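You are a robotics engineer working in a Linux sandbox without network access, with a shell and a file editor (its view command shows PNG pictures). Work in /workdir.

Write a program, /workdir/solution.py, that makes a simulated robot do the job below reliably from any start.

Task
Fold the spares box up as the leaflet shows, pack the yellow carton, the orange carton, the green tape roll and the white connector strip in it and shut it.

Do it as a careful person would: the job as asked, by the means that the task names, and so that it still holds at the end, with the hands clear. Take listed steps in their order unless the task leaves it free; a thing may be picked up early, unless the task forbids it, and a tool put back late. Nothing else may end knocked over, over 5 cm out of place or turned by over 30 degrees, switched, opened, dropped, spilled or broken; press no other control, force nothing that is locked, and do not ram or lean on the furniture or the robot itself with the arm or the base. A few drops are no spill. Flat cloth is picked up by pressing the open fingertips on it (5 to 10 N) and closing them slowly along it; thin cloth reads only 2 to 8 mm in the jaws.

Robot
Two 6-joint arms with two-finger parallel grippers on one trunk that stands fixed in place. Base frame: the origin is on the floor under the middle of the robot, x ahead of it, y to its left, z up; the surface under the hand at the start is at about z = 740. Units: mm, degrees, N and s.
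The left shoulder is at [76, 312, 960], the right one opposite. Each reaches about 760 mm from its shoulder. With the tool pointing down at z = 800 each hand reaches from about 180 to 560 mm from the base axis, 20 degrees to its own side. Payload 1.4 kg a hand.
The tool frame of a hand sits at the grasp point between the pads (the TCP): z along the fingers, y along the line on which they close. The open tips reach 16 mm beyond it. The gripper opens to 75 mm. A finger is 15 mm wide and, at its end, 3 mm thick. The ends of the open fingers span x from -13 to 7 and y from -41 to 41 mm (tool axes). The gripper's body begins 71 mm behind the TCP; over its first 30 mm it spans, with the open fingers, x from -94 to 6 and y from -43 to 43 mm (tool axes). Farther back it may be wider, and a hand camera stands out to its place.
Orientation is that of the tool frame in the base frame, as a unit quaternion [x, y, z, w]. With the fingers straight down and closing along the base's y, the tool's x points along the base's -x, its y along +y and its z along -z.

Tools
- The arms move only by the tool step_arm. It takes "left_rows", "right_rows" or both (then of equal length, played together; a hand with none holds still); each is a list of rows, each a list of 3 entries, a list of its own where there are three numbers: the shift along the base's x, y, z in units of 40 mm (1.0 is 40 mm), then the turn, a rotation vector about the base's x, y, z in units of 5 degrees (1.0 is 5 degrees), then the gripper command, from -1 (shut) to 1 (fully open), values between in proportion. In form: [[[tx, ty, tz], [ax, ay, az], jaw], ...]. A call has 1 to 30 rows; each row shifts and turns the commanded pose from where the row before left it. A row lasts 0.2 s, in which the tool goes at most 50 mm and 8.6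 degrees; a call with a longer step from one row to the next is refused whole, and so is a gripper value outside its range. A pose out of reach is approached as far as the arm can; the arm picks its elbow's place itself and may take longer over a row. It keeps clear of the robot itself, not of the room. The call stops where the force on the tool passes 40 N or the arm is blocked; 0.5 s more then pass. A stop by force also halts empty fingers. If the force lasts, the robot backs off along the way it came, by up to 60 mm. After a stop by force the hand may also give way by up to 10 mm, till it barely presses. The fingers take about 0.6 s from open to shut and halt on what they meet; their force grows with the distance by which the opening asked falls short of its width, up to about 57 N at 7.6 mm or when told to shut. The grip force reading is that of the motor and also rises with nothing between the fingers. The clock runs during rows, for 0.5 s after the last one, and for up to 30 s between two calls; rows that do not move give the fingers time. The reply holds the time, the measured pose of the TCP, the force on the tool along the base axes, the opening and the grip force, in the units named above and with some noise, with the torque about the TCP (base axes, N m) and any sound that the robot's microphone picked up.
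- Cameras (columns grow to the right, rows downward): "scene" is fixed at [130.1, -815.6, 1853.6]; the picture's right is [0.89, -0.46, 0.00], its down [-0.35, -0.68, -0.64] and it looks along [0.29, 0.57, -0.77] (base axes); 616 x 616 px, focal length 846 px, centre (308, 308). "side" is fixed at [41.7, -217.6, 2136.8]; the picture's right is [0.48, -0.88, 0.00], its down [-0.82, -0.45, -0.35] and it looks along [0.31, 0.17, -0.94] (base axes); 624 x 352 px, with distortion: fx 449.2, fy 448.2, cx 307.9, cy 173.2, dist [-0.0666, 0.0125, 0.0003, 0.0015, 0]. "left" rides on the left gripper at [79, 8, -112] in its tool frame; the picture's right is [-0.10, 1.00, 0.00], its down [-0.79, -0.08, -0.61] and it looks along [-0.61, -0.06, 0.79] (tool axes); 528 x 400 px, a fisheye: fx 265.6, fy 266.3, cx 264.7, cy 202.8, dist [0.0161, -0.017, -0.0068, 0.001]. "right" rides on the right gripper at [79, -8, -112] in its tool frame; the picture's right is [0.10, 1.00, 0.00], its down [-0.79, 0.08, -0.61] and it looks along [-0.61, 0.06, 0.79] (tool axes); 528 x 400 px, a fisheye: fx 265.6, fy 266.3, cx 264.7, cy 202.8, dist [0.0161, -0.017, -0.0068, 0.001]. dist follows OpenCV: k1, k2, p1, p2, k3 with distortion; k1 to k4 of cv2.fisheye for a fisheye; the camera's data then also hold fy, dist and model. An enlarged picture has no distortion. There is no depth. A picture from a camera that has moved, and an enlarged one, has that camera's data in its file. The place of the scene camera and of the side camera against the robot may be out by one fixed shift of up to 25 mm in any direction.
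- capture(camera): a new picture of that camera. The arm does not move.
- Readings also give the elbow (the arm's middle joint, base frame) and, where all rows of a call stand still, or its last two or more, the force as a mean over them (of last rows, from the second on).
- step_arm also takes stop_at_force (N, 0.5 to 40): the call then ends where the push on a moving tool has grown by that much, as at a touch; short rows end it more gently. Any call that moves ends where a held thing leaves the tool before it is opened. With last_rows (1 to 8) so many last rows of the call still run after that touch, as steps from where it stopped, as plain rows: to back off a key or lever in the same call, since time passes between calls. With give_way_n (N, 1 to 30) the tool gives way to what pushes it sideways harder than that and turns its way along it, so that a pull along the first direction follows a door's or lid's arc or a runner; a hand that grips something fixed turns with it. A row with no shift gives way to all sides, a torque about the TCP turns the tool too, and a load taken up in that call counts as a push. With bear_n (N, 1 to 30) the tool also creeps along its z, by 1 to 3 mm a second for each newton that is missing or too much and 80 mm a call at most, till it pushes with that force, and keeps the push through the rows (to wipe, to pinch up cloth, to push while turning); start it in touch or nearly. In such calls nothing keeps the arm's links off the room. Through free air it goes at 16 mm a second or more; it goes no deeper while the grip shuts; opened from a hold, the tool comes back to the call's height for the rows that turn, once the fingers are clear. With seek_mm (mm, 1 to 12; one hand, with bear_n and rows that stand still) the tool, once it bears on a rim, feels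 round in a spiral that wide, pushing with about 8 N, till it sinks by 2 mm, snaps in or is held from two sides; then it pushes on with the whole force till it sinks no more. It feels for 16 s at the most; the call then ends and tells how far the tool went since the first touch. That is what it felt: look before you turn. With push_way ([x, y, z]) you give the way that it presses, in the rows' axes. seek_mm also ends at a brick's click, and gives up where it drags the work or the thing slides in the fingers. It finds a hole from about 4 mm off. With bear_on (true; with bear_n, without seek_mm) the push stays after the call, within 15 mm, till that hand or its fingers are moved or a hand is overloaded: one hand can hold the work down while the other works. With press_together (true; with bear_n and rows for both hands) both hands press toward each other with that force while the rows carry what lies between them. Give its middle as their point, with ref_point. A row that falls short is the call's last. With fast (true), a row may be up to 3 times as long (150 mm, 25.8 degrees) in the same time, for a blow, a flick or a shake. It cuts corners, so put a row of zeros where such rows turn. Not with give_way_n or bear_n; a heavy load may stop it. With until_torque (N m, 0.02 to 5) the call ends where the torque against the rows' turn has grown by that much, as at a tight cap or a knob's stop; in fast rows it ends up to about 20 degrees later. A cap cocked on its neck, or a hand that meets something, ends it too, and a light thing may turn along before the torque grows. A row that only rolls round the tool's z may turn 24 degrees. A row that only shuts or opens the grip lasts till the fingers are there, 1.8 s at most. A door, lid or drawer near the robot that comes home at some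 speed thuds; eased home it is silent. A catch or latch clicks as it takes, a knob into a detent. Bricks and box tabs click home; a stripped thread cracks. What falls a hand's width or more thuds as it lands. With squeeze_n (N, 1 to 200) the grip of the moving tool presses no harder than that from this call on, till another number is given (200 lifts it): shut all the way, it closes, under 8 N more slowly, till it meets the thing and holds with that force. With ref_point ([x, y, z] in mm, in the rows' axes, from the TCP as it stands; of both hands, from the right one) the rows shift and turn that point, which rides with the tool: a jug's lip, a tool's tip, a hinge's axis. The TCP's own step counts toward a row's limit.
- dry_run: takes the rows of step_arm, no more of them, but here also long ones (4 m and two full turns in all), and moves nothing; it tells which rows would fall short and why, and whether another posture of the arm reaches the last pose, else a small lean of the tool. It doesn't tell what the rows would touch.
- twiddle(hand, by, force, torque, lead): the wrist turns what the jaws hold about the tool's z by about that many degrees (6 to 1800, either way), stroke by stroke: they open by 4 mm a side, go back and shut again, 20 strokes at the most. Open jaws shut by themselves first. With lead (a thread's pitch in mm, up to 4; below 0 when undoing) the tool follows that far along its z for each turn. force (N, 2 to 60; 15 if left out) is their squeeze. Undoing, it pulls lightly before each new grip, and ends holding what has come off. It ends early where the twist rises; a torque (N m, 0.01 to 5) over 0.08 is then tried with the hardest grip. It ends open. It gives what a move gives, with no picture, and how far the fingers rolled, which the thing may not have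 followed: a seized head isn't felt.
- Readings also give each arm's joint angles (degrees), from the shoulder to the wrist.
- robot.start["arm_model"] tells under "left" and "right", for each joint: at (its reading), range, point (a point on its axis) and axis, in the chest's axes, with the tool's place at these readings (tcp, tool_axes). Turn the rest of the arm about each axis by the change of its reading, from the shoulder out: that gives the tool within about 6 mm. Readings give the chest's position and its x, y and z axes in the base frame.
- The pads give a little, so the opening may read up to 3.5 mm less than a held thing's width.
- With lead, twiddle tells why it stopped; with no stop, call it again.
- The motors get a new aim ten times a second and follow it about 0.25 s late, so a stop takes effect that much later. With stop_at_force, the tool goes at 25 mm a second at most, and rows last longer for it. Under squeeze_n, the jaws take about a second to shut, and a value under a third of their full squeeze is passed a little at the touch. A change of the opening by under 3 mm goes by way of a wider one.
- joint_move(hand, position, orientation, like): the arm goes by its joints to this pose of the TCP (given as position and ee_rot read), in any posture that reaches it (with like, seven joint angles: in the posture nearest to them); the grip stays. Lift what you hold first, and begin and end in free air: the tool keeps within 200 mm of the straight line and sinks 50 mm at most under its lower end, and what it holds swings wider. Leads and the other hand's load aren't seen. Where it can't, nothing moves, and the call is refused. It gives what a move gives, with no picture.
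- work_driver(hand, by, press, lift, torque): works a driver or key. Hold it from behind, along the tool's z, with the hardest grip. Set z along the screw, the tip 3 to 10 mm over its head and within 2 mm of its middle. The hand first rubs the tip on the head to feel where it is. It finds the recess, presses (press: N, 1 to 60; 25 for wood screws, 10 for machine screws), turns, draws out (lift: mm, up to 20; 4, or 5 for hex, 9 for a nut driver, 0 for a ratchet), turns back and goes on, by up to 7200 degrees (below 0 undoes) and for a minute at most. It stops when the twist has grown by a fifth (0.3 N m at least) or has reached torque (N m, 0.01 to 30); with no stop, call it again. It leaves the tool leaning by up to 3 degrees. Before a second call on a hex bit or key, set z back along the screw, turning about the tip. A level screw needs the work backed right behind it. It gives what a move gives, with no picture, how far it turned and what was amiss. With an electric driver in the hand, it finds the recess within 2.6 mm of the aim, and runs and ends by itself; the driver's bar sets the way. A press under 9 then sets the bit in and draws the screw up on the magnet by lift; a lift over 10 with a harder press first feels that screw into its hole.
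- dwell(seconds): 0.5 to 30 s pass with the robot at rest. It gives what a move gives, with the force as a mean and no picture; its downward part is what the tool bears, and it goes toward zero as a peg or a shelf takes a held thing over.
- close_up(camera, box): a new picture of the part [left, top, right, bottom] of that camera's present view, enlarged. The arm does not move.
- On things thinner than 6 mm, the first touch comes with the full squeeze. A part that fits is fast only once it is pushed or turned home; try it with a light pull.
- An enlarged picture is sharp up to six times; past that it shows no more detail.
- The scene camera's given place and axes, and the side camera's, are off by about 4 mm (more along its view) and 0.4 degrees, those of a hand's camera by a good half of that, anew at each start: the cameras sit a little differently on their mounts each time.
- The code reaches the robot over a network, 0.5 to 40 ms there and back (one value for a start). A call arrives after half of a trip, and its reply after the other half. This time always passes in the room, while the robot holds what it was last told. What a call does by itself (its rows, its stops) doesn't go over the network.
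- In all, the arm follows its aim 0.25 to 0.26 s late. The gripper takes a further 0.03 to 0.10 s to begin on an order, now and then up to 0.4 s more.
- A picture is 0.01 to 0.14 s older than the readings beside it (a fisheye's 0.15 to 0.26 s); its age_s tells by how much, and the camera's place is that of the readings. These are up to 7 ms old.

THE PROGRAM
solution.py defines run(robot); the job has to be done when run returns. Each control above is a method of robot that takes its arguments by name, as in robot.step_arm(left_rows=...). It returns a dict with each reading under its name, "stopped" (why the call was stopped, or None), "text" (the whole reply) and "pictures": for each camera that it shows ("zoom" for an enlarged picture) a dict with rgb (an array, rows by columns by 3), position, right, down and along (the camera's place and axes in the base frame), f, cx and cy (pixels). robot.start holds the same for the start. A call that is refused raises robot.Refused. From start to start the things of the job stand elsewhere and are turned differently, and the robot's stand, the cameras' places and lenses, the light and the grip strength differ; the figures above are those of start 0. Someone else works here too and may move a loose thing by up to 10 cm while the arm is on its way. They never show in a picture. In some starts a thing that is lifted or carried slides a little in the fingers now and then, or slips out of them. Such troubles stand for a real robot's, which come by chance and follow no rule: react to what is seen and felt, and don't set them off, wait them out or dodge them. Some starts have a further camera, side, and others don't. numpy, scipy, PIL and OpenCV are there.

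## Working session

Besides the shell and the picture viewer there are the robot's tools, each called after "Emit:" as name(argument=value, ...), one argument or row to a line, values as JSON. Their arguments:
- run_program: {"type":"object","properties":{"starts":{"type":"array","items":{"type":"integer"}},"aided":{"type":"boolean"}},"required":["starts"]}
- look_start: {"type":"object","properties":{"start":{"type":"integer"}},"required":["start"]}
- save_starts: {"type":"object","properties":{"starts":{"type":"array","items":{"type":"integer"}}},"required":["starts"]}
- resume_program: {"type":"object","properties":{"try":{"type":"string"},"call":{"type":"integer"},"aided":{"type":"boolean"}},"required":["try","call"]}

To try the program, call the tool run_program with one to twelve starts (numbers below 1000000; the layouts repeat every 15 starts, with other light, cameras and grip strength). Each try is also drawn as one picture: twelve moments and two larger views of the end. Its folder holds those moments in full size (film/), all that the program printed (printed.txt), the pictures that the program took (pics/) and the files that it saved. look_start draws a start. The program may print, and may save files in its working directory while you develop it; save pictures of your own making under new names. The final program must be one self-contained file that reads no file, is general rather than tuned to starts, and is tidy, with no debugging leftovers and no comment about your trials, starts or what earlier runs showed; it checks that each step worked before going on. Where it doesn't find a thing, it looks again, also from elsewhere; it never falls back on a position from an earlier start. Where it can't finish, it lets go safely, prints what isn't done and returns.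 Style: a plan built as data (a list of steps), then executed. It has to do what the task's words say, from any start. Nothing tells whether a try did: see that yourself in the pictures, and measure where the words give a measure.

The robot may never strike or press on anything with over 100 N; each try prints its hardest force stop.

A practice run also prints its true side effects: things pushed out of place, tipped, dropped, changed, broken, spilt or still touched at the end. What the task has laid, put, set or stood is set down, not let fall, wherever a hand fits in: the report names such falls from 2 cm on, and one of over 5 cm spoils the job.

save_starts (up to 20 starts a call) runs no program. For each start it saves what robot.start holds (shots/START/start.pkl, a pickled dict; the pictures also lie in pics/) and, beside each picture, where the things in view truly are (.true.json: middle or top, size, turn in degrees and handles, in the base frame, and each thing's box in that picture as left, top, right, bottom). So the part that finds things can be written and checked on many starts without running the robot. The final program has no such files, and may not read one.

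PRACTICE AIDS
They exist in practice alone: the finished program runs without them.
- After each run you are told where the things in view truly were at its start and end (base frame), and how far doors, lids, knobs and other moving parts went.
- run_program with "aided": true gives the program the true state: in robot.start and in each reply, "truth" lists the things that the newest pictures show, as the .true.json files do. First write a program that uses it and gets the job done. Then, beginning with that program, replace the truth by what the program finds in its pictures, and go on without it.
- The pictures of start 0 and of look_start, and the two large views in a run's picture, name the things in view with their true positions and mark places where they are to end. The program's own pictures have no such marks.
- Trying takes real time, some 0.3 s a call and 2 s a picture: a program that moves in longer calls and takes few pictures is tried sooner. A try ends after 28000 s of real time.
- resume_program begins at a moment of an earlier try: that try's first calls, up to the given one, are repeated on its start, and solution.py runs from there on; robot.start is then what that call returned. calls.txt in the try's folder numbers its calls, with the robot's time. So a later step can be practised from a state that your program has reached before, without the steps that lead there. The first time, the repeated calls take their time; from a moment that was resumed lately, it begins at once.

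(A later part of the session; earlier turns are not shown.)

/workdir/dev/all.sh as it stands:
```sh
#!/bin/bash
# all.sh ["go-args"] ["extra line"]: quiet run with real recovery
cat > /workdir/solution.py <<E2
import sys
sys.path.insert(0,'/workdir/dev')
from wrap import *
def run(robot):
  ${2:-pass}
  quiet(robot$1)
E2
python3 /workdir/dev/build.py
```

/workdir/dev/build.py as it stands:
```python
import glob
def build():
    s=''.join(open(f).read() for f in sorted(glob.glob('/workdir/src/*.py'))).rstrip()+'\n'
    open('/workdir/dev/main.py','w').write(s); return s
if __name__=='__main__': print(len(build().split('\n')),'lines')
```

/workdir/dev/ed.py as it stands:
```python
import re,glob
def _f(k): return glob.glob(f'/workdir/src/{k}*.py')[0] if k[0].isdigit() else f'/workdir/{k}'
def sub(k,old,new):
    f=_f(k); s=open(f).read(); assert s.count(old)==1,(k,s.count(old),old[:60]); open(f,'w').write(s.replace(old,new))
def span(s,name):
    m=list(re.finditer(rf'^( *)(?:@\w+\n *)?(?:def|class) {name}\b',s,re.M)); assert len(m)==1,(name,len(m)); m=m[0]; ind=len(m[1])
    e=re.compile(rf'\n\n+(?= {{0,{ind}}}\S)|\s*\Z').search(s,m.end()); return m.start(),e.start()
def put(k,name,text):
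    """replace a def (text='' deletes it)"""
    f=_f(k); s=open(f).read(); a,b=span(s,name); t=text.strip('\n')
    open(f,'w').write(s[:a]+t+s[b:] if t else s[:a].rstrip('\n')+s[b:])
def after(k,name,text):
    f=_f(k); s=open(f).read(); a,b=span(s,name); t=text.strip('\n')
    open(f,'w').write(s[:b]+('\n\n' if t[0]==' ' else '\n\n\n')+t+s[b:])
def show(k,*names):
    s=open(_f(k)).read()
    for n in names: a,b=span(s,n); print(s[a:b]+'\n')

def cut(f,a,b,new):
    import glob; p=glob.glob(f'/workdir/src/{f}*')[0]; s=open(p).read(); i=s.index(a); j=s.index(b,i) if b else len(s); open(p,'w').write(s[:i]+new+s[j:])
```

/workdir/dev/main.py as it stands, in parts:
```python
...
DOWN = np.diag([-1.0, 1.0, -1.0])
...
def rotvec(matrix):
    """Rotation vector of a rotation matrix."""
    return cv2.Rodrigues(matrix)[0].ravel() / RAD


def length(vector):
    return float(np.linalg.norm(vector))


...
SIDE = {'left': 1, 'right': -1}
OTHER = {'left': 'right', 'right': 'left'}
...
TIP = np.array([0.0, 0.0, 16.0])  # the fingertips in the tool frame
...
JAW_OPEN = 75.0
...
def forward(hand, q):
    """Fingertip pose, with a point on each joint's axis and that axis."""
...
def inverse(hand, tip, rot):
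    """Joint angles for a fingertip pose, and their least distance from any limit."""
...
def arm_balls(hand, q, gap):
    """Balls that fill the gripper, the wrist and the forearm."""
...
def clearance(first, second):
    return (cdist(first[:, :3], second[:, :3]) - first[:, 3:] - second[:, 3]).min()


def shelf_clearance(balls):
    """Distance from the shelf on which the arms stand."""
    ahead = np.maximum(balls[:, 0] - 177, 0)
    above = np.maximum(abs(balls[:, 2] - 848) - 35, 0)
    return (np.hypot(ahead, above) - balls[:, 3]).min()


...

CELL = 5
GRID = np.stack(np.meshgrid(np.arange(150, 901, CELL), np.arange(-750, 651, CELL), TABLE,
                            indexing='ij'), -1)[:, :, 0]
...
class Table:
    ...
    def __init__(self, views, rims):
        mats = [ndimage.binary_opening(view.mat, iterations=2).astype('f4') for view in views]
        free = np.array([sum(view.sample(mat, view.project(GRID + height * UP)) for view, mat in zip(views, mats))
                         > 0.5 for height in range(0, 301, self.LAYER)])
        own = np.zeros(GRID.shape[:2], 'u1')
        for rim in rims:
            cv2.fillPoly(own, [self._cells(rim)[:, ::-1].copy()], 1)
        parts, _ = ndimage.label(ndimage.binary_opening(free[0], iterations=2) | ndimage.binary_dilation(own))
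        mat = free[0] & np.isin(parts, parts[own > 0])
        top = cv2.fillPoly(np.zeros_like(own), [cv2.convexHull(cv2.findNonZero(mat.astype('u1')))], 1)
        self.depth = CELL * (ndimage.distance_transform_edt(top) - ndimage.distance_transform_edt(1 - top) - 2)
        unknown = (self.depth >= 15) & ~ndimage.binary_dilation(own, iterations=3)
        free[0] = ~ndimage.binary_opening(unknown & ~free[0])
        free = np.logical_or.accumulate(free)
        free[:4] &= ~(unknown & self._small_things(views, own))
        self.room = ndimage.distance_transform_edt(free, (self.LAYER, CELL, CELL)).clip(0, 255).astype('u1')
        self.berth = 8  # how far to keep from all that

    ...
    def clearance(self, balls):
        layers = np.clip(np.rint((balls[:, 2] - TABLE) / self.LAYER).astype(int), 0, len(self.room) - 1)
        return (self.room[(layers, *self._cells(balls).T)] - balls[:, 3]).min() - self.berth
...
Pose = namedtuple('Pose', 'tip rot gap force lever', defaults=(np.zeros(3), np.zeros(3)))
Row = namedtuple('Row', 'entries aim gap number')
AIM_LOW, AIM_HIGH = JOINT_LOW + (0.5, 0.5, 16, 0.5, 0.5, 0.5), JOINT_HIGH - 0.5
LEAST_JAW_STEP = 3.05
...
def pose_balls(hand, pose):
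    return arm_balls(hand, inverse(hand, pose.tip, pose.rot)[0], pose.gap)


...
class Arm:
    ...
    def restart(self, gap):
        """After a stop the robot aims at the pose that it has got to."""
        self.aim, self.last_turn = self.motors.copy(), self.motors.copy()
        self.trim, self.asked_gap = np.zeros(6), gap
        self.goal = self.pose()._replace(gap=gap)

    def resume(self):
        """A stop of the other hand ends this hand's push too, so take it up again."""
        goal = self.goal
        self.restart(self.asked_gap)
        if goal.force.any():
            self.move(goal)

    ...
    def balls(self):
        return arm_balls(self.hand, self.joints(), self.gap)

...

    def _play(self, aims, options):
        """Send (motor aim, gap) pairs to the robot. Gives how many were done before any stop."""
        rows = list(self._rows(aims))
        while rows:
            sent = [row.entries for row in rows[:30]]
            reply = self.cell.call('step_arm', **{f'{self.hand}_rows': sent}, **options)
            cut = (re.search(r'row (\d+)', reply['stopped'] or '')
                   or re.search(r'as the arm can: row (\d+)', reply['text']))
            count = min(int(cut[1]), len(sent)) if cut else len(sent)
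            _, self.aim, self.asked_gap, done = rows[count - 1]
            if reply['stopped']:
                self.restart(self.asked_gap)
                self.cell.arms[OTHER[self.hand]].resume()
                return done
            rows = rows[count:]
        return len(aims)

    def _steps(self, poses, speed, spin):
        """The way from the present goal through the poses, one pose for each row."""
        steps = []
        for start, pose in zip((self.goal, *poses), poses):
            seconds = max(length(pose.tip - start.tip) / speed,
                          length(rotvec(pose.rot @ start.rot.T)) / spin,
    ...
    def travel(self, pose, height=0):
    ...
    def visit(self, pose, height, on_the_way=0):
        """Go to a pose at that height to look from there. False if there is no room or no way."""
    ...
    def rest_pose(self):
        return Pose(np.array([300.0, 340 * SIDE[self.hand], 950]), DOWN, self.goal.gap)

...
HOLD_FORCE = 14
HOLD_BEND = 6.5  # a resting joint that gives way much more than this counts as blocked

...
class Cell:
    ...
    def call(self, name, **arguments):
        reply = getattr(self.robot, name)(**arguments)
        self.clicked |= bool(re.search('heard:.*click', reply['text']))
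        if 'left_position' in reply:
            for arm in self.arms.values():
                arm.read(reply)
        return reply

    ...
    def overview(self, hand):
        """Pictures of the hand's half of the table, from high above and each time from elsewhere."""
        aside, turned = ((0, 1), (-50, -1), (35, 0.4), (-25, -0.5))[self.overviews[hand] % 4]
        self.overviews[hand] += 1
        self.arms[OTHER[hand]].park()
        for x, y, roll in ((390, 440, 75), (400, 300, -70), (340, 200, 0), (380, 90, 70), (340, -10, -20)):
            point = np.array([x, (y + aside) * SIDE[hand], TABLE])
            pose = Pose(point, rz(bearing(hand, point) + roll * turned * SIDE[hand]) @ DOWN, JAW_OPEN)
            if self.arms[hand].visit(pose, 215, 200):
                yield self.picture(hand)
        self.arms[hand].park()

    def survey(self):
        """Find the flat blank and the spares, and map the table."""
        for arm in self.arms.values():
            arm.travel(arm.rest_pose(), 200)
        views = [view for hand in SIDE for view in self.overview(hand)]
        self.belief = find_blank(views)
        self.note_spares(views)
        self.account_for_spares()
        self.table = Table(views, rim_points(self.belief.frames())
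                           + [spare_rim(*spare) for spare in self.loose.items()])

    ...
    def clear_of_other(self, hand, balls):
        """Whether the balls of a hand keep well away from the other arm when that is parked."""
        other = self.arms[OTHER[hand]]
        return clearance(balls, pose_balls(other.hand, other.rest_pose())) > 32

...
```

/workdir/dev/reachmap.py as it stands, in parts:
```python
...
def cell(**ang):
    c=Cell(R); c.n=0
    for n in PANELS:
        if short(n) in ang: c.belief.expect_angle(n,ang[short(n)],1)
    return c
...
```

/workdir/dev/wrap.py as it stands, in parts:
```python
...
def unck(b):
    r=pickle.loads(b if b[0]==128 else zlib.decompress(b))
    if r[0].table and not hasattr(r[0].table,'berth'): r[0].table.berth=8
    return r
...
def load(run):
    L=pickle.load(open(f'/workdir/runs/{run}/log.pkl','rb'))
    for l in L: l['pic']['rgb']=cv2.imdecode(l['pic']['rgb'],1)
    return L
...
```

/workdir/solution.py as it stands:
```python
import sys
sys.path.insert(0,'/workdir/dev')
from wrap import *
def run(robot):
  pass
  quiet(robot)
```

```bash
cd /workdir/runs; grep -B22 FAILED 137_start247/trace.txt | head -12 | cut -c1-230; echo; grep -c "blocked" 137_*/trace.txt; grep -h "!!" 137_*/trace.txt | grep -v "blocked\|held thing\|force 40\|click" | cut -c1-200 | sed -E 's/!! [0-9]+//' | sort | uniq -c | sort -rn | head -20
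```

```text
[r llw m305] 357   r g0/42N(3,-3,3) llw11 | g0/43N(2,-3,-8) llw11 | g40/0N(4,-4,6) llw11
361 seen 463,-326,-12 /459,-326,-12 t0 llw=10/11 [108.4 131.6]
[r slide 443,-326,-11 m20] 366   r g44/0N(0,-5,2) | g2/56N(1,-5,1) | g44/0N(7,-4,5)
368 seen 446,-332,-14 /443,-329,-13 t0 l=0/? [151.5 249.9]
[r llw m107] 383   r g43/0N(1,-2,-2) llw14 | g37/14N(2,0,-1) llw18 | g37/13N(5,0,-4) llw23 | g36/12N(6,0,-4) llw29 | g36/10N(7,0,-5) llw40 | g36/15N(7,0,-5) llw44 | g54/0N(4,-2,2) llw22
385 seen 451,-334,-15 /447,-332,-14 t0 llw=21/22 [111.4 136.2]
[r llw m310] 395   r g2/55N(5,-8,4) llw37 | g2/56N(13,0,4) llw92 | g40/0N(4,-4,1) llw51
397 seen 453,-327,-17 /451,-327,-16 t0 llw=50/51 [154.5 172.9]
[r llw m449 held]    !! 401 row 2 (left): the arm was blocked (hand on something outside) 
      lag l 0,6,1,10,2,0 mm -58,51,-86 q 35,64,70,4,67,-4 g0/0
      lag r 0,-3,3,0,-2,0 mm -14,6,0 q -7,4,102,75,93,-8 g75/75
   !! 403 row 3 (left): the arm was blocked (hand on something outside) 

137_start236/trace.txt:0
137_start237/trace.txt:0
137_start238/trace.txt:0
137_start240/trace.txt:0
137_start241/trace.txt:0
137_start242/trace.txt:0
137_start243/trace.txt:0
137_start244/trace.txt:0
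137_start245/trace.txt:1
137_start246/trace.txt:1
137_start247/trace.txt:7
137_start248/trace.txt:5
      1 [r rbe m-20 held]      ["left hand out of reach, approached as far as the arm can: row 7 (row 7: the arm would meet the robot's body; short by 4.0 mm and 1.0 degrees)"]
      1 [r iw m94]      ['left hand out of reach, approached as far as the arm can: row 1 (row 1: the arm would meet the other arm; short by 31.0 mm and 0.0 degrees)']
      1      ['left hand out of reach, approached as far as the arm can: row 1 (row 1: the arm would meet the other arm; short by 23.0 mm and 1.0 degrees)']
      1      ['left hand out of reach, approached as far as the arm can: row 1 (row 1: the arm would meet the other arm; short by 22.0 mm and 1.0 degrees)']
      1      ['heard: thud']
      1      ["left hand out of reach, approached as far as the arm can: row 4 (row 4: the arm would meet the robot's body; short by 3.0 mm and 1.0 degrees)"]
      1      ["left hand out of reach, approached as far as the arm can: row 1 (row 1: the arm would meet the robot's body; short by 12.0 mm and 3.0 degrees)"]
```

```bash
cd /workdir/runs; grep -l "meet the other arm" 1[123]*/trace.txt; grep -B6 -A8 "short by 31.0" 137_*/trace.txt | cut -c14-250; grep -B3 -A2 "blocked" 137_start248/trace.txt | cut -c1-200 | head -30
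```

```text
113_start12/trace.txt
113_start3/trace.txt
115_start1/trace.txt
116_start39/trace.txt
118_start63/trace.txt
118_start64/trace.txt
118_start69/trace.txt
119_start81/trace.txt
125_start213/trace.txt
128_start228/trace.txt
137_start243/trace.txt
trace.txt-[l slide 415,-163,162 m16] 186   l g44/0N(2,1,-1) | g2/52N(-1,2,0) | g44/0N(1,-2,-8)
trace.txt-   NOFIT 188 [ 13.5 161.5]
trace.txt-188 seen 414,-162,164 /421,-163,164 t0 l=0/? [176.  188.4]
trace.txt-[r lfe m-51 held] 198   r g40/0N(-1,3,0) lfe-11 | g2/52N(-3,0,-2) lfe79 | g2/52N(9,-3,-6) lfe133 | g40/0N(0,1,1) lfe79
trace.txt-200 seen 410,-163,167 /414,-165,167 t0 lfe=79/79 [219.  225.8]
trace.txt-CK 200 step 2
trace.txt:[r iw m94]    !! 203  ['left hand out of reach, approached as far as the arm can: row 1 (row 1: the arm would meet the other arm; short by 31.0 mm and 0.0 degrees)']
trace.txt-   !! 204  ['left hand out of reach, approached as far as the arm can: row 1 (row 1: the arm would meet the other arm; short by 23.0 mm and 1.0 degrees)']
trace.txt-   !! 205  ['left hand out of reach, approached as far as the arm can: row 1 (row 1: the arm would meet the other arm; short by 22.0 mm and 1.0 degrees)']
trace.txt-   NOFIT 209 [  5.  155.8]
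trace.txt-   NOFIT 211 [  2.9 148.5]
trace.txt-211 seen 465,-40,180 /469,-39,-180 t0 fw=0/0 wt=0/0 iw=0/0 [262.5 278.3]
trace.txt-[r slide 404,-69,180 m20] 216   r g44/0N(1,4,-1) | g2/52N(2,5,-3) | g44/0N(-1,1,-1)
trace.txt-   NOFIT 218 [  3.5 218.5]
trace.txt-218 seen 406,-70,179 /408,-71,179 t0 l=0/? [190. 222.]
26 survey 457,-310,-15 /449,-314,-15 t0 l=0/? [ 92.  134.8]
{'y': '290,122,55', 'o': '642,172,41', 'g': '620,98,186', 'w': '518,100,80'}
CK 26 step 0
[r rs m168]    !! 38 row 8 (right): the arm was blocked (hand on something outside) 
      lag r 1,5,3,15,3,-4 mm -98,9,-97 q -8,46,133,-52,95,91 g36/36
   !! 41 row 3 (right): the arm was blocked (hand on something outside) 
      lag r 1,3,1,15,2,-4 mm -77,7,-78 q -8,45,133,-50,96,92 g36/36
48   r g53/6N(-1,-1,2) rs1 | g50/15N(-5,-2,3) rs4 | g49/15N(-8,-2,0) rs8 | g49/13N(-10,-2,-1) rs16 | g35/0N(-14,-3,-5) rs5 | g35/0N(-7,-3,-12) rs5 | g62/0N(1,-1,1) rs6
--
436 seen 450,-324,-7 /436,-332,-7 t0 llw=92/92 [158.9 167.6]
[r slide 429,-323,0 m20] 447   r g44/0N(-2,-1,-1) | g2/58N(1,-1,1) | g44/0N(3,-2,4)
449 seen 432,-329,0 /419,-333,0 t0 l=0/? [185.  277.6]
[r rlw m166]    !! 463 row 8 (right): the arm was blocked 
      lag r 1,6,2,15,2,-4 mm -93,-37,-99 q 21,45,135,-52,105,99 g34/28
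470   r g44/1N(-2,-2,-1) rlw1 | g39/10N(-5,-2,1) rlw5 | g38/11N(-8,-2,-2) rlw10 | g38/11N(-9,-2,-2) rlw17 | g37/12N(-12,-3,-5) rlw27 | g28/0N(-6,-1,-9) rlw30 | g55/0N(-2,-3,-2) rlw26
472 seen 429,-328,1 /417,-333,1 t0 rlw=26/26 [128.5 153.3]
[r rlw m243]    !! 484 row 8 (right): the arm was blocked 
      lag r 1,5,3,16,1,-4 mm -95,-35,-97 q 21,46,135,-54,107,99 g27/25
   !! 485 row 2 (right): the held thing left the tool 
      lag r -1,0,0,8,-2,1 mm -17,-7,-23 q 21,46,135,-54,107,100 g27/25
   !! 488 row 3 (right): the arm was blocked 
      lag r 1,3,1,17,-2,-4 mm -80,-21,-81 q 21,45,135,-52,107,100 g25/25
   !! 490 row 3 (right): the held thing left the tool 
```

```bash
cd /workdir/runs; grep  "out of reach, appr" 11[5-9]*/trace.txt 12*/trace.txt 13*/trace.txt | sed -E 's/\/trace.txt//; s/hand out of reach, approached as far as the arm can: row [0-9]+//; s/ +/ /g; s/the arm would meet//' | cut -c1-150 | head -70; cd ../dev; export OMP_NUM_THREADS=1 OPENBLAS_NUM_THREADS=1; python3 - <<'EOF'
from wrap import *
c,tr=unck(pickle.load(open('/workdir/runs/137_start243/ck.pkl','rb'))[200])
a=c.arms['left']; o=c.arms['right']; rb=pose_balls('right',o.rest_pose()); print(a.goal.tip,a.goal.force,a.aim,a.motors,clearance(a.balls(),rb),clearance(arm_balls('left',a.aim,0),rb))
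D=cdist(a.balls()[:,:3],rb[:,:3])-a.balls()[:,3:]-rb[:,3]; i,j=np.unravel_index(D.argmin(),D.shape); print(i,j,a.balls()[i],rb[j],len(rb))
EOF
```

```text
115_start1:[r pick green t300 l24 s0] !! 526 ['right (row 23:  the other arm; short by 12.0 mm and 1.0 degrees)']
116_start33:[r slide 469,-132,141 m20] !! 79 ["right (row 1: the arm can't take that pose from this posture; short by 0.0 mm and 3.0 degrees)"]
116_start39:[r pick orang t270 l34 s0] !! 514 ['right (row 29:  the other arm; short by 22.0 mm and 3.0 degrees)']
116_start39: !! 516 ['right (row 1:  the other arm; short by 15.0 mm and 2.0 degrees)']
116_start39: !! 522 ['right (row 2:  the other arm; short by 20.0 mm and 2.0 degrees)']
118_start63:[r slide 401,-154,163 m20] !! 199 ['left (row 1:  the other arm; short by 31.0 mm and 0.0 degrees)']
118_start63: !! 200 ['left (row 1:  the other arm; short by 23.0 mm and 1.0 degrees)']
118_start63: !! 201 ['left (row 1:  the other arm; short by 24.0 mm and 1.0 degrees)']
118_start64:1246 False gap 29.3 0,0,0 / 625,34,53 z748 t180 [r pick white t0 l46 s16] 1258 True gap 19.1 0,0,0 / 603,11,54 z796 t180 -> table 385,245,
118_start64: !! 1261 ['right (row 1:  the other arm; short by 9.0 mm and 1.0 degrees)']
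118_start64: !! 1268 ['right (row 7:  the other arm; short by 12.0 mm and 0.0 degrees)']
118_start64: !! 1269 ['right (row 1:  the other arm; short by 11.0 mm and 0.0 degrees)']
118_start64: !! 1270 ['right (row 1:  the other arm; short by 12.0 mm and 0.0 degrees)']
118_start64: !! 1272 ['right (row 1:  the other arm; short by 14.0 mm and 0.0 degrees)']
118_start69:[r pick orang t270 l34 s0] !! 568 ['right (row 1:  the other arm; short by 13.0 mm and 2.0 degrees)']
118_start69: !! 574 ['right (row 2:  the other arm; short by 6.0 mm and 1.0 degrees)']
118_start70:[r ls m356] !! 109 ["right (row 24:  the robot's body; short by 1.0 mm and 4.0 degrees)"]
118_start70: !! 110 ["right (row 1:  the robot's body; short by 1.0 mm and 4.0 degrees)"]
118_start70: !! 111 ["right (row 1:  the robot's body; short by 2.0 mm and 4.0 degrees)"]
118_start70: !! 112 ["right (row 1:  the robot's body; short by 2.0 mm and 4.0 degrees)"]
118_start70: !! 113 ["right (row 1:  the robot's body; short by 2.0 mm and 4.0 degrees)"]
118_start70: !! 114 ["right (row 1:  the robot's body; short by 9.0 mm and 5.0 degrees)"]
118_start70: !! 115 ["right (row 1:  the robot's body; short by 2.0 mm and 4.0 degrees)"]
118_start70: !! 116 ["right (row 1:  the robot's body; short by 2.0 mm and 4.0 degrees)"]
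118_start70: !! 117 ["right (row 1:  the robot's body; short by 2.0 mm and 4.0 degrees)"]
118_start70: !! 118 ["right (row 1:  the robot's body; short by 2.0 mm and 4.0 degrees)"]
118_start70: !! 119 ["right (row 1:  the robot's body; short by 3.0 mm and 4.0 degrees)"]
118_start70: !! 120 ["right (row 1:  the robot's body; short by 2.0 mm and 4.0 degrees)"]
118_start70: !! 121 ["right (row 1:  the robot's body; short by 5.0 mm and 8.0 degrees)"]
118_start70: !! 122 ["right (row 1:  the robot's body; short by 6.0 mm and 8.0 degrees)"]
118_start70: !! 123 ["right (row 1:  the robot's body; short by 6.0 mm and 8.0 degrees)"]
118_start70: !! 124 ["right (row 1:  the robot's body; short by 7.0 mm and 7.0 degrees)"]
118_start70: !! 125 ["right (row 1:  the robot's body; short by 8.0 mm and 7.0 degrees)"]
118_start70: !! 126 ["right (row 1:  the robot's body; short by 7.0 mm and 7.0 degrees)"]
118_start70: !! 127 ["right (row 2:  the robot's body; short by 13.0 mm and 0.0 degrees)"]
118_start70: !! 129 ["right (row 1:  the robot's body; short by 4.0 mm and 7.0 degrees)"]
118_start70: !! 130 ["right (row 1:  the robot's body; short by 4.0 mm and 8.0 degrees)"]
118_start70: !! 131 ["right (row 1:  the robot's body; short by 5.0 mm and 8.0 degrees)"]
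118_start70: !! 132 ["right (row 1:  the robot's body; short by 4.0 mm and 8.0 degrees)"]
118_start70: !! 133 ["right (row 1:  the robot's body; short by 6.0 mm and 8.0 degrees)"]
118_start70: !! 134 ["right (row 1:  the robot's body; short by 5.0 mm and 8.0 degrees)"]
118_start70: !! 135 ["right (row 1:  the robot's body; short by 6.0 mm and 8.0 degrees)"]
118_start70: !! 136 ["right (row 2:  the robot's body; short by 6.0 mm and 8.0 degrees)"]
118_start70: !! 137 ["right (row 1:  the robot's body; short by 6.0 mm and 7.0 degrees)"]
118_start70: !! 138 ["right (row 1:  the robot's body; short by 7.0 mm and 7.0 degrees)"]
118_start70: !! 139 ["right (row 1:  the robot's body; short by 7.0 mm and 7.0 degrees)"]
118_start70: !! 142 ["right (row 2:  the robot's body; short by 5.0 mm and 1.0 degrees)"]
118_start70: !! 147 ["right (row 10:  the robot's body; short by 7.0 mm and 6.0 degrees)"]
118_start70: !! 148 ["right (row 1:  the robot's body; short by 9.0 mm and 8.0 degrees)"]
118_start70: !! 149 ["right (row 1:  the robot's body; short by 9.0 mm and 8.0 degrees)"]
118_start70: !! 150 ["right (row 1:  the robot's body; short by 8.0 mm and 8.0 degrees)"]
119_start81:[r lbe m-15 held] !! 225 ['right (row 12:  the other arm; short by 2.0 mm and 5.0 degrees)']
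119_start81: !! 226 ['right (row 1:  the other arm; short by 2.0 mm and 5.0 degrees)']
119_start81: !! 227 ['right (row 1:  the other arm; short by 2.0 mm and 5.0 degrees)']
119_start81: !! 228 ['right (row 1:  the other arm; short by 2.0 mm and 5.0 degrees)']
119_start81: !! 229 ['right (row 1:  the other arm; short by 3.0 mm and 5.0 degrees)']
119_start81: !! 230 ['right (row 1:  the other arm; short by 2.0 mm and 5.0 degrees)']
119_start81: !! 231 ['right (row 1:  the other arm; short by 2.0 mm and 5.0 degrees)']
119_start81: !! 232 ['right (row 1:  the other arm; short by 2.0 mm and 5.0 degrees)']
119_start81: !! 233 ['right (row 1:  the other arm; short by 3.0 mm and 5.0 degrees)']
125_start213:[r slide 466,-132,141 m20] !! 85 ["right (row 1: the arm can't take that pose from this posture; short by 0.0 mm and 3.0 degrees)"]
125_start213:[r iw m94] !! 205 ['left (row 3:  the other arm; short by 11.0 mm and 1.0 degrees)']
125_start213: !! 206 ['left (row 1:  the other arm; short by 5.0 mm and 0.0 degrees)']
125_start213: !! 207 ['left (row 1:  the other arm; short by 6.0 mm and 0.0 degrees)']
125_start213: !! 209 ['left (row 1:  the other arm; short by 31.0 mm and 0.0 degrees)']
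125_start213: !! 210 ['left (row 1:  the other arm; short by 31.0 mm and 0.0 degrees)']
128_start228:[r iw m94] !! 205 ['left (row 4:  the other arm; short by 5.0 mm and 0.0 degrees)']
128_start228: !! 206 ['left (row 1:  the other arm; short by 6.0 mm and 0.0 degrees)']
128_start228: !! 208 ['left (row 1:  the other arm; short by 30.0 mm and 0.0 degrees)']
128_start228: !! 209 ['left (row 1:  the other arm; short by 31.0 mm and 0.0 degrees)']
[ 361.9 -345.1  744.8] [-0.  -0.  -5.6] [ 69.2  83.6  50.9  -0.8  92.2 -80.4] [ 69.3  80.   49.3  -6.2  93.9 -80.2] 16.4211765182566 58.6805641507801
44 0 [ 276.1 -264.8  902.3   46. ] [ 299.  -300.5  956.     6. ] 53
```

```bash
cd /workdir/dev; export OMP_NUM_THREADS=1 OPENBLAS_NUM_THREADS=1
python3 - <<'EOF'
from ed import *
put('50','_rows','''
    def _rows(self, aims, first=0):
        """Rows that lead through (motor aim, gap) pairs from the first on, each with where it leaves the arm."""
        before, asked = self.aim, self.asked_gap
        for number, (aim, gap) in enumerate(aims[first:] + aims[first:][-1:], first):
            aim = np.clip(aim, AIM_LOW, AIM_HIGH)
            if abs(gap - asked) > LEAST_JAW_STEP or gap in (0, JAW_OPEN):
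                asked = gap
            start, end = forward(self.hand, before), forward(self.hand, aim)
            count = 1 + int(max(length(end.tip - start.tip) / 44,
                                length(rotvec(end.rot @ start.rot.T)) / 8))
            for q in np.linspace(before, aim, count + 1)[1:]:
                end = forward(self.hand, q)
                shift = end.tip - start.tip - (end.rot - start.rot) @ TIP
                entries = [(shift / 40).tolist(), (rotvec(end.rot @ start.rot.T) / 5).tolist(),
                           float(np.clip(2 * asked / JAW_OPEN - 1, -1, 1))]
                yield Row(entries, q, (aim - before) / count, asked, min(number, len(aims) - 1))
                start = end
            before = aim
''')
sub('50',"Row = namedtuple('Row', 'entries aim gap number')","Row = namedtuple('Row', 'entries aim change gap number')")
put('50','_play','''
    def _play(self, aims, options):
        """Send (motor aim, gap) pairs to the robot. Gives how many were done before any stop."""
        rows = list(self._rows(aims))
        while rows:
            sent = [row.entries for row in rows[:30]]
            reply = self.cell.call('step_arm', **{f'{self.hand}_rows': sent}, **options)
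            short = re.search(r'as the arm can: row (\\d+).*short by ([\\d.]+) mm and ([\\d.]+)', reply['text'])
            cut = re.search(r'row (\\d+)', reply['stopped'] or '') or short
            count = min(int(cut[1]), len(sent)) if cut else len(sent)
            (shift, spin, _), self.aim, change, self.asked_gap, done = rows[count - 1]
            rows = rows[count:]
            if reply['stopped']:
                self.restart(self.asked_gap)
                self.cell.arms[OTHER[self.hand]].resume()
                return done
            if short:
                missed, asked = float(short[2]) + 3 * float(short[3]), 40 * length(shift) + 15 * length(spin)
                self.aim = self.aim - change * missed / max(missed, asked, 1)
                rows = list(self._rows(aims, done + 1))
        return len(aims)
''')
sub('50',"[300.0, 340 * SIDE[self.hand], 950]","[265.0, 430 * SIDE[self.hand], 955]")
sub('60',"other.rest_pose())) > 32","other.rest_pose())) > 45")
sub('60',"HOLD_BEND = 6.5 ","HOLD_BEND = 6 ")
EOF
python3 build.py; grep -oh "as the arm can: [^']*" ../runs/*/trace.txt ../runs/*/printed.txt 2>/dev/null | sed -E 's/[0-9.]+/N/g' | sort | uniq -c | sort -rn | head; grep -h "as the arm can: " ../runs/*/trace.txt ../runs/*/printed.txt | grep -v "short by" | head -5 | cut -c1-300; cat mockall.sh mock.py; time ./mockall.sh "0 1 2 3 4 5 6 7" "8 9 10 11 12 13 14"
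```

```text
2242 lines
     89 as the arm can: row N (row N: the arm would meet the robot
     56 as the arm can: row N (row N: the arm would meet the other arm; short by N mm and N degrees)
     12 as the arm can: row N (row N: the arm can
      5 as the arm can: row N (row N: joint N at its end (N is at the shoulder); short by N mm and N degrees)
      1 as the arm can: row N (row N: the arm is stretched; short by N mm and N degrees)
#!/bin/bash
# mockall.sh "layouts A" "layouts B"
export OMP_NUM_THREADS=1 OPENBLAS_NUM_THREADS=1; cd /workdir/dev; python3 build.py
python3 mock.py $(for i in $1; do echo p$i; done) > /tmp/m1.txt 2>&1 & sleep 1; python3 mock.py $(for i in $2; do echo p$i; done) > /tmp/m2.txt 2>&1; wait
cat /tmp/m1.txt /tmp/m2.txt | sed -E 's/\[[lr] [a-z]+ m-?[0-9]+( held)?\] /./g; s/ m[0-9]+\]/]/g; s/ [0-4]s\|/|/g; s/ pick//g; s/ s0\]/]/g' | cut -c1-700
import sys,os,json,glob,runpy; sys.path.insert(0,'/workdir/dev')
import build; build.build()
import wrap as W
from wrap import *
W.MOCK.append(1)
class Mock:
    class Refused(Exception): pass
    def __init__(s,st):
        s.start=pickle.load(open(f'/workdir/shots/{st}/start.pkl','rb')); T={}
        for f in glob.glob(f'/workdir/shots/{st}/pics/*.true.json'):
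            for t in json.load(open(f))['things']: T[t['name']]=t
        s.start['truth']=list(T.values())
    def step_arm(s,**k):
        r=dict(stopped=None,text='time')
        for h,a in s.cell.arms.items():
            q=inverse(h,a.goal.tip,a.goal.rot)[0]; q=q-s.cell.belief.joint_error(h,forward(h,q),a.way); c=forward(h,q)
            r.update({h+'_joint angles':np.insert(q,2,0),h+'_position':c.tip-c.rot@TIP,h+'_finger_gap':a.goal.gap or s.zero,h+'_force':[0,0,0],h+'_gripper_force':0})
        return r
    zero=50
    def dwell(s,**k): return s.step_arm()
    def capture(s,camera): return dict(s.step_arm(),pictures=s.start['pictures'])
_ns=Cell.note_spares
def survey(c):
    f=f'/tmp/mock/s{ST}.pkl'
    if not os.path.exists(f):
        run=[r for r in sorted(glob.glob('/workdir/runs/*_start*')) if int(r.split('start')[-1])%15==ST and os.path.basename(r)>'084'][0]
        V=[mkview(l) for l in load(os.path.basename(run))[:10]]; W.MOCK.clear(); c.belief=find_blank(V); W.MOCK.append(1); _ns(c,V)
        pickle.dump((c.belief,c.loose,Table(V,rim_points(c.belief.frames())+[spare_rim(*s) for s in c.loose.items()])),open(f,'wb'))
    c.park(); c.belief,c.loose,c.table=pickle.load(open(f,'rb')); print(fmt(c.belief.place),end=' ')
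PLAN[0]=PLAN[0]._replace(action=survey)
def ns(c,V):
    for n,(p,box) in SIM.items():
        if n not in c.spares(): (c.packed if box else c.loose)[n]=p
Cell.note_spares=ns; _n1=Cell.note_spare; Cell.note_spare=lambda c,n,V,q:_n1(c,n,V,q) if len(V)>1 else True; main.holds=lambda *a:True
_fs=Cell.forget_spare
def fs(c,n):
    if n in c.loose: SIM[n]=(c.loose[n],False)
    _fs(c,n)
Cell.forget_spare=fs
os.makedirs('/tmp/mock',exist_ok=True); os.chdir('/tmp/mock')
if __name__=='__main__':
  for a in sys.argv[1:]:
    ST=int(a.strip('p'))%15; SIM.clear(); print('L%d'%ST,end=' ')
    c=go(Mock(ST)) if 'p' in a else runpy.run_path('/workdir/solution.py')['run'](Mock(ST)); print('END')
    if c: c.robot=None; pickle.dump(c,open(f'/tmp/mock/end{ST}.pkl','wb'))
2242 lines
L0 483,-186,19 |0| Traceback (most recent call last):
  File "/workdir/dev/mock.py", line 44, in <module>
    c=go(Mock(ST)) if 'p' in a else runpy.run_path('/workdir/solution.py')['run'](Mock(ST)); print('END')
      ~~^^^^^^^^^^
  File "/workdir/dev/wrap.py", line 146, in go
    VERB[:]=verb.get(k,[0]); r=attempt(c,PLAN[k]); c.step=k+1
                               ~~~~~~~^^^^^^^^^^^
  File "/workdir/dev/main.py", line 2227, in attempt
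    return step.action(cell, *step.arguments)
           ~~~~~~~~~~~^^^^^^^^^^^^^^^^^^^^^^^
  File "/workdir/dev/main.py", line 2175, in fold
    while not cell.perform([way for name in due for way in ways_for(cell.belief, name)]):
              ~~~~~~~~~~~~^^^^^^^^^^^^^^^^^^^^^^^^^^^^^^^^^^^^^^^^^^^^^^^^^^^^^^^^^^^^^^
  File "/workdir/dev/main.py", line 1443, in perform
    choice = self._best(ways, self.belief.place, 5)
  File "/workdir/dev/main.py", line 1336, in _best
    sweep = self._rehearse(hand, way, place, frames, need)
  File "/workdir/dev/main.py", line 1307, in _rehearse
    sweeps.append(self.sweep(user, (placed(pose, place) for pose in ends), frames,
                  ~~~~~~~~~~^^^^^^^^^^^^^^^^^^^^^^^^^^^^^^^^^^^^^^^^^^^^^^^^^^^^^^
                             way.touches, need))
                             ^^^^^^^^^^^^^^^^^^
  File "/workdir/dev/main.py", line 1279, in sweep
    least = min(least, shelf_clearance(balls), self.room_round(balls, spares),
                                               ~~~~~~~~~~~~~~~^^^^^^^^^^^^^^^
  File "/workdir/dev/main.py", line 1245, in room_round
    return min([self.table.clearance(balls)]
                ~~~~~~~~~~~~~~~~~~~~^^^^^^^
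  File "/workdir/dev/main.py", line 795, in clearance
    return (self.room[(layers, *self._cells(balls).T)] - balls[:, 3]).min() - self.berth
                                                                              ^^^^^^^^^^
AttributeError: 'Table' object has no attribute 'berth'. Did you mean: 'depth'?
L8 457,-311,-15 |0| Traceback (most recent call last):
  File "/workdir/dev/mock.py", line 44, in <module>
    c=go(Mock(ST)) if 'p' in a else runpy.run_path('/workdir/solution.py')['run'](Mock(ST)); print('END')
      ~~^^^^^^^^^^
  File "/workdir/dev/wrap.py", line 146, in go
    VERB[:]=verb.get(k,[0]); r=attempt(c,PLAN[k]); c.step=k+1
                               ~~~~~~~^^^^^^^^^^^
  File "/workdir/dev/main.py", line 2227, in attempt
    return step.action(cell, *step.arguments)
           ~~~~~~~~~~~^^^^^^^^^^^^^^^^^^^^^^^
  File "/workdir/dev/main.py", line 2175, in fold
    while not cell.perform([way for name in due for way in ways_for(cell.belief, name)]):
              ~~~~~~~~~~~~^^^^^^^^^^^^^^^^^^^^^^^^^^^^^^^^^^^^^^^^^^^^^^^^^^^^^^^^^^^^^^
  File "/workdir/dev/main.py", line 1443, in perform
    choice = self._best(ways, self.belief.place, 5)
  File "/workdir/dev/main.py", line 1336, in _best
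    sweep = self._rehearse(hand, way, place, frames, need)
  File "/workdir/dev/main.py", line 1307, in _rehearse
    sweeps.append(self.sweep(user, (placed(pose, place) for pose in ends), frames,
                  ~~~~~~~~~~^^^^^^^^^^^^^^^^^^^^^^^^^^^^^^^^^^^^^^^^^^^^^^^^^^^^^^
                             way.touches, need))
                             ^^^^^^^^^^^^^^^^^^
  File "/workdir/dev/main.py", line 1279, in sweep
    least = min(least, shelf_clearance(balls), self.room_round(balls, spares),
                                               ~~~~~~~~~~~~~~~^^^^^^^^^^^^^^^
  File "/workdir/dev/main.py", line 1245, in room_round
    return min([self.table.clearance(balls)]
                ~~~~~~~~~~~~~~~~~~~~^^^^^^^
  File "/workdir/dev/main.py", line 795, in clearance
    return (self.room[(layers, *self._cells(balls).T)] - balls[:, 3]).min() - self.berth
                                                                              ^^^^^^^^^^
AttributeError: 'Table' object has no attribute 'berth'. Did you mean: 'depth'?
real	0m1.492s
user	0m0.904s
sys	0m0.091s
```

```bash
cd /workdir/dev; rm /tmp/mock/s*.pkl; sed -i "s/and os.path.basename(r)>'084'\]\[0\]/and os.path.basename(r)[:3] in ('118','119','125','128','137')][-1]/" mock.py; time ./mockall.sh "0 1 2 3 4 5 6 7" "8 9 10 11 12 13 14" 2>&1 | tail -30
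```

```text
L5 470,-290,-7 |0| ...[r slide 449,-289,-7] ...|1| ...[r slide 429,-289,-7] .|2| .|3| .|4| .|5| .....
FAILED at 328 the front wall does not stay folded
END
L6 520,-145,34 |0| ...[r slide 439,-205,18] ...|1| ....|2| .|3| [r slide 439,-175,10] .|4| .|5| .....
FAILED at 322 the front wall does not stay folded
END
L7 491,-252,-21 |0| ......|1| ...[r slide 430,-251,-13] .|2| .|3| .|4| .|5| .....
FAILED at 320 the front wall does not stay folded
END
L8 457,-310,-15 |0 5s| ......|1| ...[r slide 437,-310,-14] .|2| .|3| .|4| .|5| .....
FAILED at 329 the front wall does not stay folded
END
L9 427,-271,-21 |0| ......|1| ...[r slide 367,-241,-29] .|2| .|3| [r slide 407,-241,-29] .|4| .|5| .....
FAILED at 329 the front wall does not stay folded
END
L10 404,-263,-1 |0| .......|1| ....|2| .|3| .|4| .|5| .....
FAILED at 326 the front wall does not stay folded
END
L11 436,-386,-20 |0| ...
FAILED at 31 no clear way for the left hand
END
L12 474,-148,-15 |0| ...[r slide 413,-148,-14] ...|1| ....|2| .|3| .|4| .|5| .....
FAILED at 316 the front wall does not stay folded
END
L13 411,-60,-159 |0| ....[r slide 391,-60,-167] ...|1| ...[l slide 391,-60,-183] .|2| ..|3| .|4| [l slide 371,0,-191] .|5| .....
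FAILED at 362 the front wall does not stay folded
END
L14 442,-265,-15 |0 5s| ......|1| ....|2| .|3| .|4| .|5| .....
FAILED at 310 the front wall does not stay folded
END
real	1m28.946s
user	2m27.695s
sys	0m1.768s
```

```bash
cd /workdir/dev; export OMP_NUM_THREADS=1 OPENBLAS_NUM_THREADS=1; sed -i "s/r=dict(stopped=None,text='time')/r=dict(stopped=None,text='time heard: click')/" mock.py; python3 - <<'EOF'
from wrap import *
for L in range(15):
    b,lo,T=pickle.load(open(f'/tmp/mock/s{L}.pkl','rb')); out=[]
    for x,y,z in ((300,340,950),(265,430,955),(265,430,975),(240,400,960)):
        out.append([round(T.clearance(pose_balls(h,Pose(np.array([x,y*SIDE[h],z]),DOWN,75)))) for h in SIDE])
    H=(T.room==0).sum(0)*10; m=(GRID[...,0]<520)&(GRID[...,1]>250); i=np.argmax(H*m)
    print(L,out,H.flat[i],GRID.reshape(-1,3)[i])
for x,y,z in ((300,340,950),(265,430,955),(265,430,975),(240,400,960)): p=Pose(np.array([x,y,z]),DOWN,75); print(inverse('left',*p[:2]),shelf_clearance(pose_balls('left',p)))
EOF
```

```text
0 [[26, 201], [11, 201], [11, 201], [36, 201]] 310 [430. 455. 740.]
1 [[75, 158], [78, 181], [78, 181], [87, 201]] 210 [445. 425. 740.]
2 [[33, 201], [26, 201], [26, 201], [49, 201]] 310 [445. 450. 740.]
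3 [[139, 201], [59, 201], [59, 201], [98, 201]] 310 [445. 540. 740.]
4 [[93, 201], [58, 201], [58, 201], [89, 201]] 310 [475. 485. 740.]
5 [[71, 201], [36, 201], [36, 201], [64, 201]] 310 [455. 470. 740.]
6 [[193, 201], [129, 201], [129, 201], [168, 201]] 310 [480. 610. 740.]
7 [[103, 201], [86, 201], [86, 201], [113, 201]] 310 [505. 475. 740.]
8 [[27, 201], [4, 201], [4, 201], [13, 201]] 310 [425. 430. 740.]
9 [[16, 153], [-3, 201], [-3, 201], [4, 201]] 310 [415. 420. 740.]
10 [[22, 201], [-8, 201], [-8, 201], [-4, 201]] 310 [395. 425. 740.]
11 [[-27, 153], [34, 186], [34, 186], [21, 201]] 310 [490. 645. 740.]
12 [[132, 177], [48, 201], [48, 201], [88, 201]] 310 [425. 545. 740.]
13 [[157, 201], [89, 201], [89, 201], [129, 201]] 310 [430. 590. 740.]
14 [[72, 201], [27, 201], [27, 201], [57, 201]] 310 [445. 475. 740.]
(array([ -8. ,   3.3, 104.4,  72.3,  90. ,  -8. ]), np.float64(15.684702680279912)) 136.17437376333055
(array([-27.6,   1.9, 104.7,  73.4,  90. , -27.6]), np.float64(14.611364879465413)) 110.84844866101234
(array([-27.6,   1.9, 100.2,  77.9,  90. , -27.6]), np.float64(10.068529311222505)) 125.04829586173048
(array([-24.1,  -5.8, 111. ,  74.8,  90. , -24.1]), np.float64(13.198179766950659)) 97.6029903444257
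```

```bash
cd /workdir/dev; export OMP_NUM_THREADS=1 OPENBLAS_NUM_THREADS=1; python3 - <<'EOF'
from ed import *
sub('45','''        free = np.logical_or.accumulate(free)
''','''        free[SURVEY_HEIGHT // self.LAYER - 1] |= GRID[:, :, 0] < 520
        free = np.logical_or.accumulate(free)
''')
sub('45','''CELL = 5
''','''SURVEY_HEIGHT = 200  # the hands pass freely over the near part of the table at this height
CELL = 5
''')
sub('60',"visit(pose, 215, 200)","visit(pose, SURVEY_HEIGHT + 15, SURVEY_HEIGHT)")
sub('60',"arm.travel(arm.rest_pose(), 200)","arm.travel(arm.rest_pose(), SURVEY_HEIGHT)")
EOF
rm /tmp/mock/s*.pkl; time ./mockall.sh "0 1 2 3 4 5 6 7" "8 9 10 11 12 13 14" 2>&1 | tail -30
```

```text
2244 lines
L0 485,-183,20 |0 5s| ...[r slide 444,-213,19] ...|1| ....|2| .|3| [r slide 444,-213,3] .|4| .|5| .|6| ....[r slide 424,-243,11] ...|7| ..|8| [l white t0 l34] -> box -48,38,270 [r yello t0 l34] -> box -32,-31,0 [l green t300 l34] -> box 0,44,0 [l orang t0 l12] -> table 315,105,60 [r orang t0 l12] -> box 43,-19,90 |9| [r slide 384,-153,3] .|10 11s| .|11| |12| END
L1 449,-326,18 |0| ......|1| ...[r slide 389,-296,2] .|2| .|3| .|4| .|5| .|6| .......|7| ..|8| [r white t0 l34] -> box 48,-18,90 [r green t330 l24] -> box -35,-25,30 [r orang t90 l34] -> box 29,53,0 [l yello t270 l46] -> table 315,70,30 [r yello t0 l12] -> box -41,42,270 |9| [r slide 349,-176,-5] .|10 21s| .|11| |12| END
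L2 473,-230,-4 |0| ...[r slide 453,-229,-3] ...|1| ....|2| .|3| .|4| .|5| .|6| [r slide 433,-229,4] ....[r slide 433,-259,12] ...|7| ..|8| [r green t300 l24] -> box -35,-25,60 [l orang t270 l34] -> box -25,49,30 [l yello t90 l0] -> table 350,105,240 [r yello t180 l12] -> box 41,-22,90 [l white t180 l46 s16] -> table 315,70,60 [r white t0 l12] -> box 27,31,30 |9| [r slide 393,-139,12] .|10 19s| .|11| |12| END
L3 496,-96,149 |0 5s| ...[r slide 455,-126,148] ...|1| .[r slide 455,-126,156] ..[r slide 395,-126,164] .|2| .[r slide 375,-126,164] .|3| [r slide 355,-66,180] .|4| [l slide 375,-6,164] .|5| .|6| ...[r slide 415,-6,180] ...|7| ..|8| [l yello t0 l0] -> box 41,-22,90 [l orang t0 l12] -> box -29,-33,180 [l white t180 l34] -> box -48,38,270 [l green t150 l0] -> box 35,45,60 |9| .|10| .|11| |12| END
L4 505,-160,167 |0| ...[r slide 465,-160,167] ...|1| ..[r slide 445,-190,175] [r slide 425,-190,183] .[r slide 425,-220,183] [r slide 425,-220,207] .|2 6s| .|3| [l orang t180 l12] -> table 350,350,90 [r slide 425,-40,215] .|4 11s| [r slide 405,79,191] .|5| .|6| ...[r slide 405,79,183] ...|7| ..|8| [l orang t0 l0] -> box -29,-33,180 [l yello t0 l12] -> box 41,-22,90 [l green t120 l24] -> box -35,45,330 [r white t0 l46] -> table 560,-35,330 [l white t0 l34] -> box 27,44,150 |9| .|10| .|11| |12| END
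L5 470,-290,-7 |0 5s| ...[r slide 449,-289,-7] ...|1| ...[r slide 429,-289,-7] .|2| .|3| .|4| .|5| .|6| ...[r slide 429,-319,0] ...|7| ..|8| [r green t90 l0] -> box -35,-25,300 [l yello t0 l0] -> table 350,70,60 [r yello t0 l12] -> box -41,42,270 [l white t0 l24] -> table 350,70,60 [r white t0 l12] -> box 48,-18,90 [l orang t270 l34] -> table 350,70,60 [r orang t90 l0] -> box 29,53,180 |9| [r slide 369,-169,-7] .|10 18s| .|11| |12| END
L6 520,-145,34 |0 5s| ...[r slide 439,-205,18] ...|1| ....|2| .|3| [r slide 439,-175,10] .|4| .|5| .|6| [r slide 419,-175,10] ...[r slide 519,-145,18] ...|7| ..|8| [l orang t180 l34] -> box -43,39,90 [l green t210 l34] -> box 0,45,120 [l white t270 l24] -> table 385,210,60 [r white t0 l34] -> box -28,-38,0 [r slide 499,-145,18] [l yello t180 l24] -> table 385,210,60 [r yello t0 l34] -> box 30,-17,300 |9| [r slide 459,-85,10] .|10| [r slide 439,-85,2] .|11| |12| END
L7 491,-252,-21 |0| ......|1| ...[r slide 430,-251,-13] .|2| .|3| .|4| .|5| .|6| [r slide 430,-311,-13] ...[r slide 430,-311,2] ...|7| ..|8| [r green t210 l0] -> box -35,-25,240 [l white t180 l34] -> table 385,35,60 [r white t0 l12] -> box 48,-18,90 [l yello t180 l24] -> table 385,35,60 [r yello t0 l12] -> box -41,42,270 [l orang t0 l34] -> table 385,35,60 [r orang t0 l12] -> box 29,40,0 |9| [r slide 430,-101,2] .|10 10s| .|11| |12| END
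L8 457,-310,-15 |0 5s| ......|1| ...[r slide 437,-310,-14] .|2| .|3| .|4| .|5| .|6| ...[r slide 437,-310,1] ...|7| ..|8| [r yello t0 l12] -> box -32,-31,0 [r white t0 l34] -> box -48,38,90 [l orang t0 l46] -> table 280,0,240 [r orang t180 l0] -> box 43,-19,270 [l green t150 l34] -> table 280,0,60 [r green t30 l0] -> box 35,45,240 |9| [r slide 337,-190,-14] .|10 35s| .|11| |12| END
L9 427,-271,-21 |0| ......|1| ...[r slide 367,-241,-29] .|2| .|3| [r slide 407,-241,-29] .|4| .|5| .|6| [r slide 367,-241,-29] ...[r slide 367,-331,-13] ...|7| ..|8| [r white t0 l24] -> box -48,38,90 [r green t30 l0] -> box 35,-25,60 [r orang t270 l34] -> box 29,53,180 [l yello t0 l12] -> table 280,0,240 [r yello t180 l0] -> box -32,-31,180 |9| [r slide 347,-181,-13] .|10 19s| .|11| |12| END
L10 404,-263,-1 |0| .......|1| ....|2| .|3| .|4| .|5| .|6| [r slide 404,-263,-9] ...[r slide 384,-293,-1] ...|7| ..|8| [r white t0 l24] -> box -28,-38,0 [r yello t0 l24] -> box -41,42,90 [r green t60 l24] -> box 35,45,30 [r orang t270 l34] -> box 25,-8,150 |9| [r slide 364,-173,-9] .|10 24s| .|11| |12| END
L11 436,-386,-20 |0| ......|1| ...[r slide 395,-385,-4] .|2| .|3| [r slide 375,-385,-12] .|4| .|5| .|6| ......|7| ..|8| [r orang t0 l12] -> box -29,-33,0 [r yello t180 l12] -> box -41,42,90 [r green t210 l34] -> box 35,45,240 [l white t180 l41] -> table 315,0,60 [r white t0 l0] -> box 48,-18,90 |9| [r slide 355,-175,-12] .|10 31s| .|11| |12| END
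L12 474,-148,-15 |0| ...[r slide 413,-148,-14] ...|1| ....|2| .|3| .|4| .|5| .|6| ...[r slide 393,-148,-6] ...|7| ..|8| [l white t0 l12] -> box -48,38,270 [l orang t180 l34] -> box -29,-33,180 [l yello t0 l24] -> box 32,38,0 [l green t180 l34] -> box 35,-33,120 |9| .|10| .|11| |12| END
L13 411,-60,-159 |0| ....[r slide 391,-60,-167] ...|1| ...[l slide 391,-60,-183] .|2| ..|3| .|4| [l slide 371,0,-191] .|5| .|6| ...[r slide 391,0,-175] ...|7| ..|8| [l orang t0 l0] -> box 43,-19,90 [l yello t0 l12] -> box -32,-31,180 [l white t180 l34] -> box -48,38,270 [l green t120 l0] -> box 35,45,120 |9| .|10| .|11| |12| END
L14 442,-265,-15 |0| ......|1| ....|2| .|3| .|4| .|5| .|6| [r slide 422,-265,-6] ...[r slide 422,-265,9] ...|7| ..|8| [r yello t180 l0] -> box -32,-31,180 [r green t210 l34] -> box -35,45,240 [l white t0 l24] -> table 350,105,60 [r white t0 l12] -> box 48,-18,90 [l orang t180 l46 s16] -> table 350,105,60 [r orang t0 l12] -> box 29,40,0 |9| [r slide 402,-145,1] .|10 14s| .|11| |12| END
real	3m41.928s
user	7m9.011s
sys	0m2.241s
```

```bash
cd /workdir/dev && rm -rf /tmp/src_bak13 && cp -r ../src /tmp/src_bak13 && ./all.sh
```

```text
2244 lines
```

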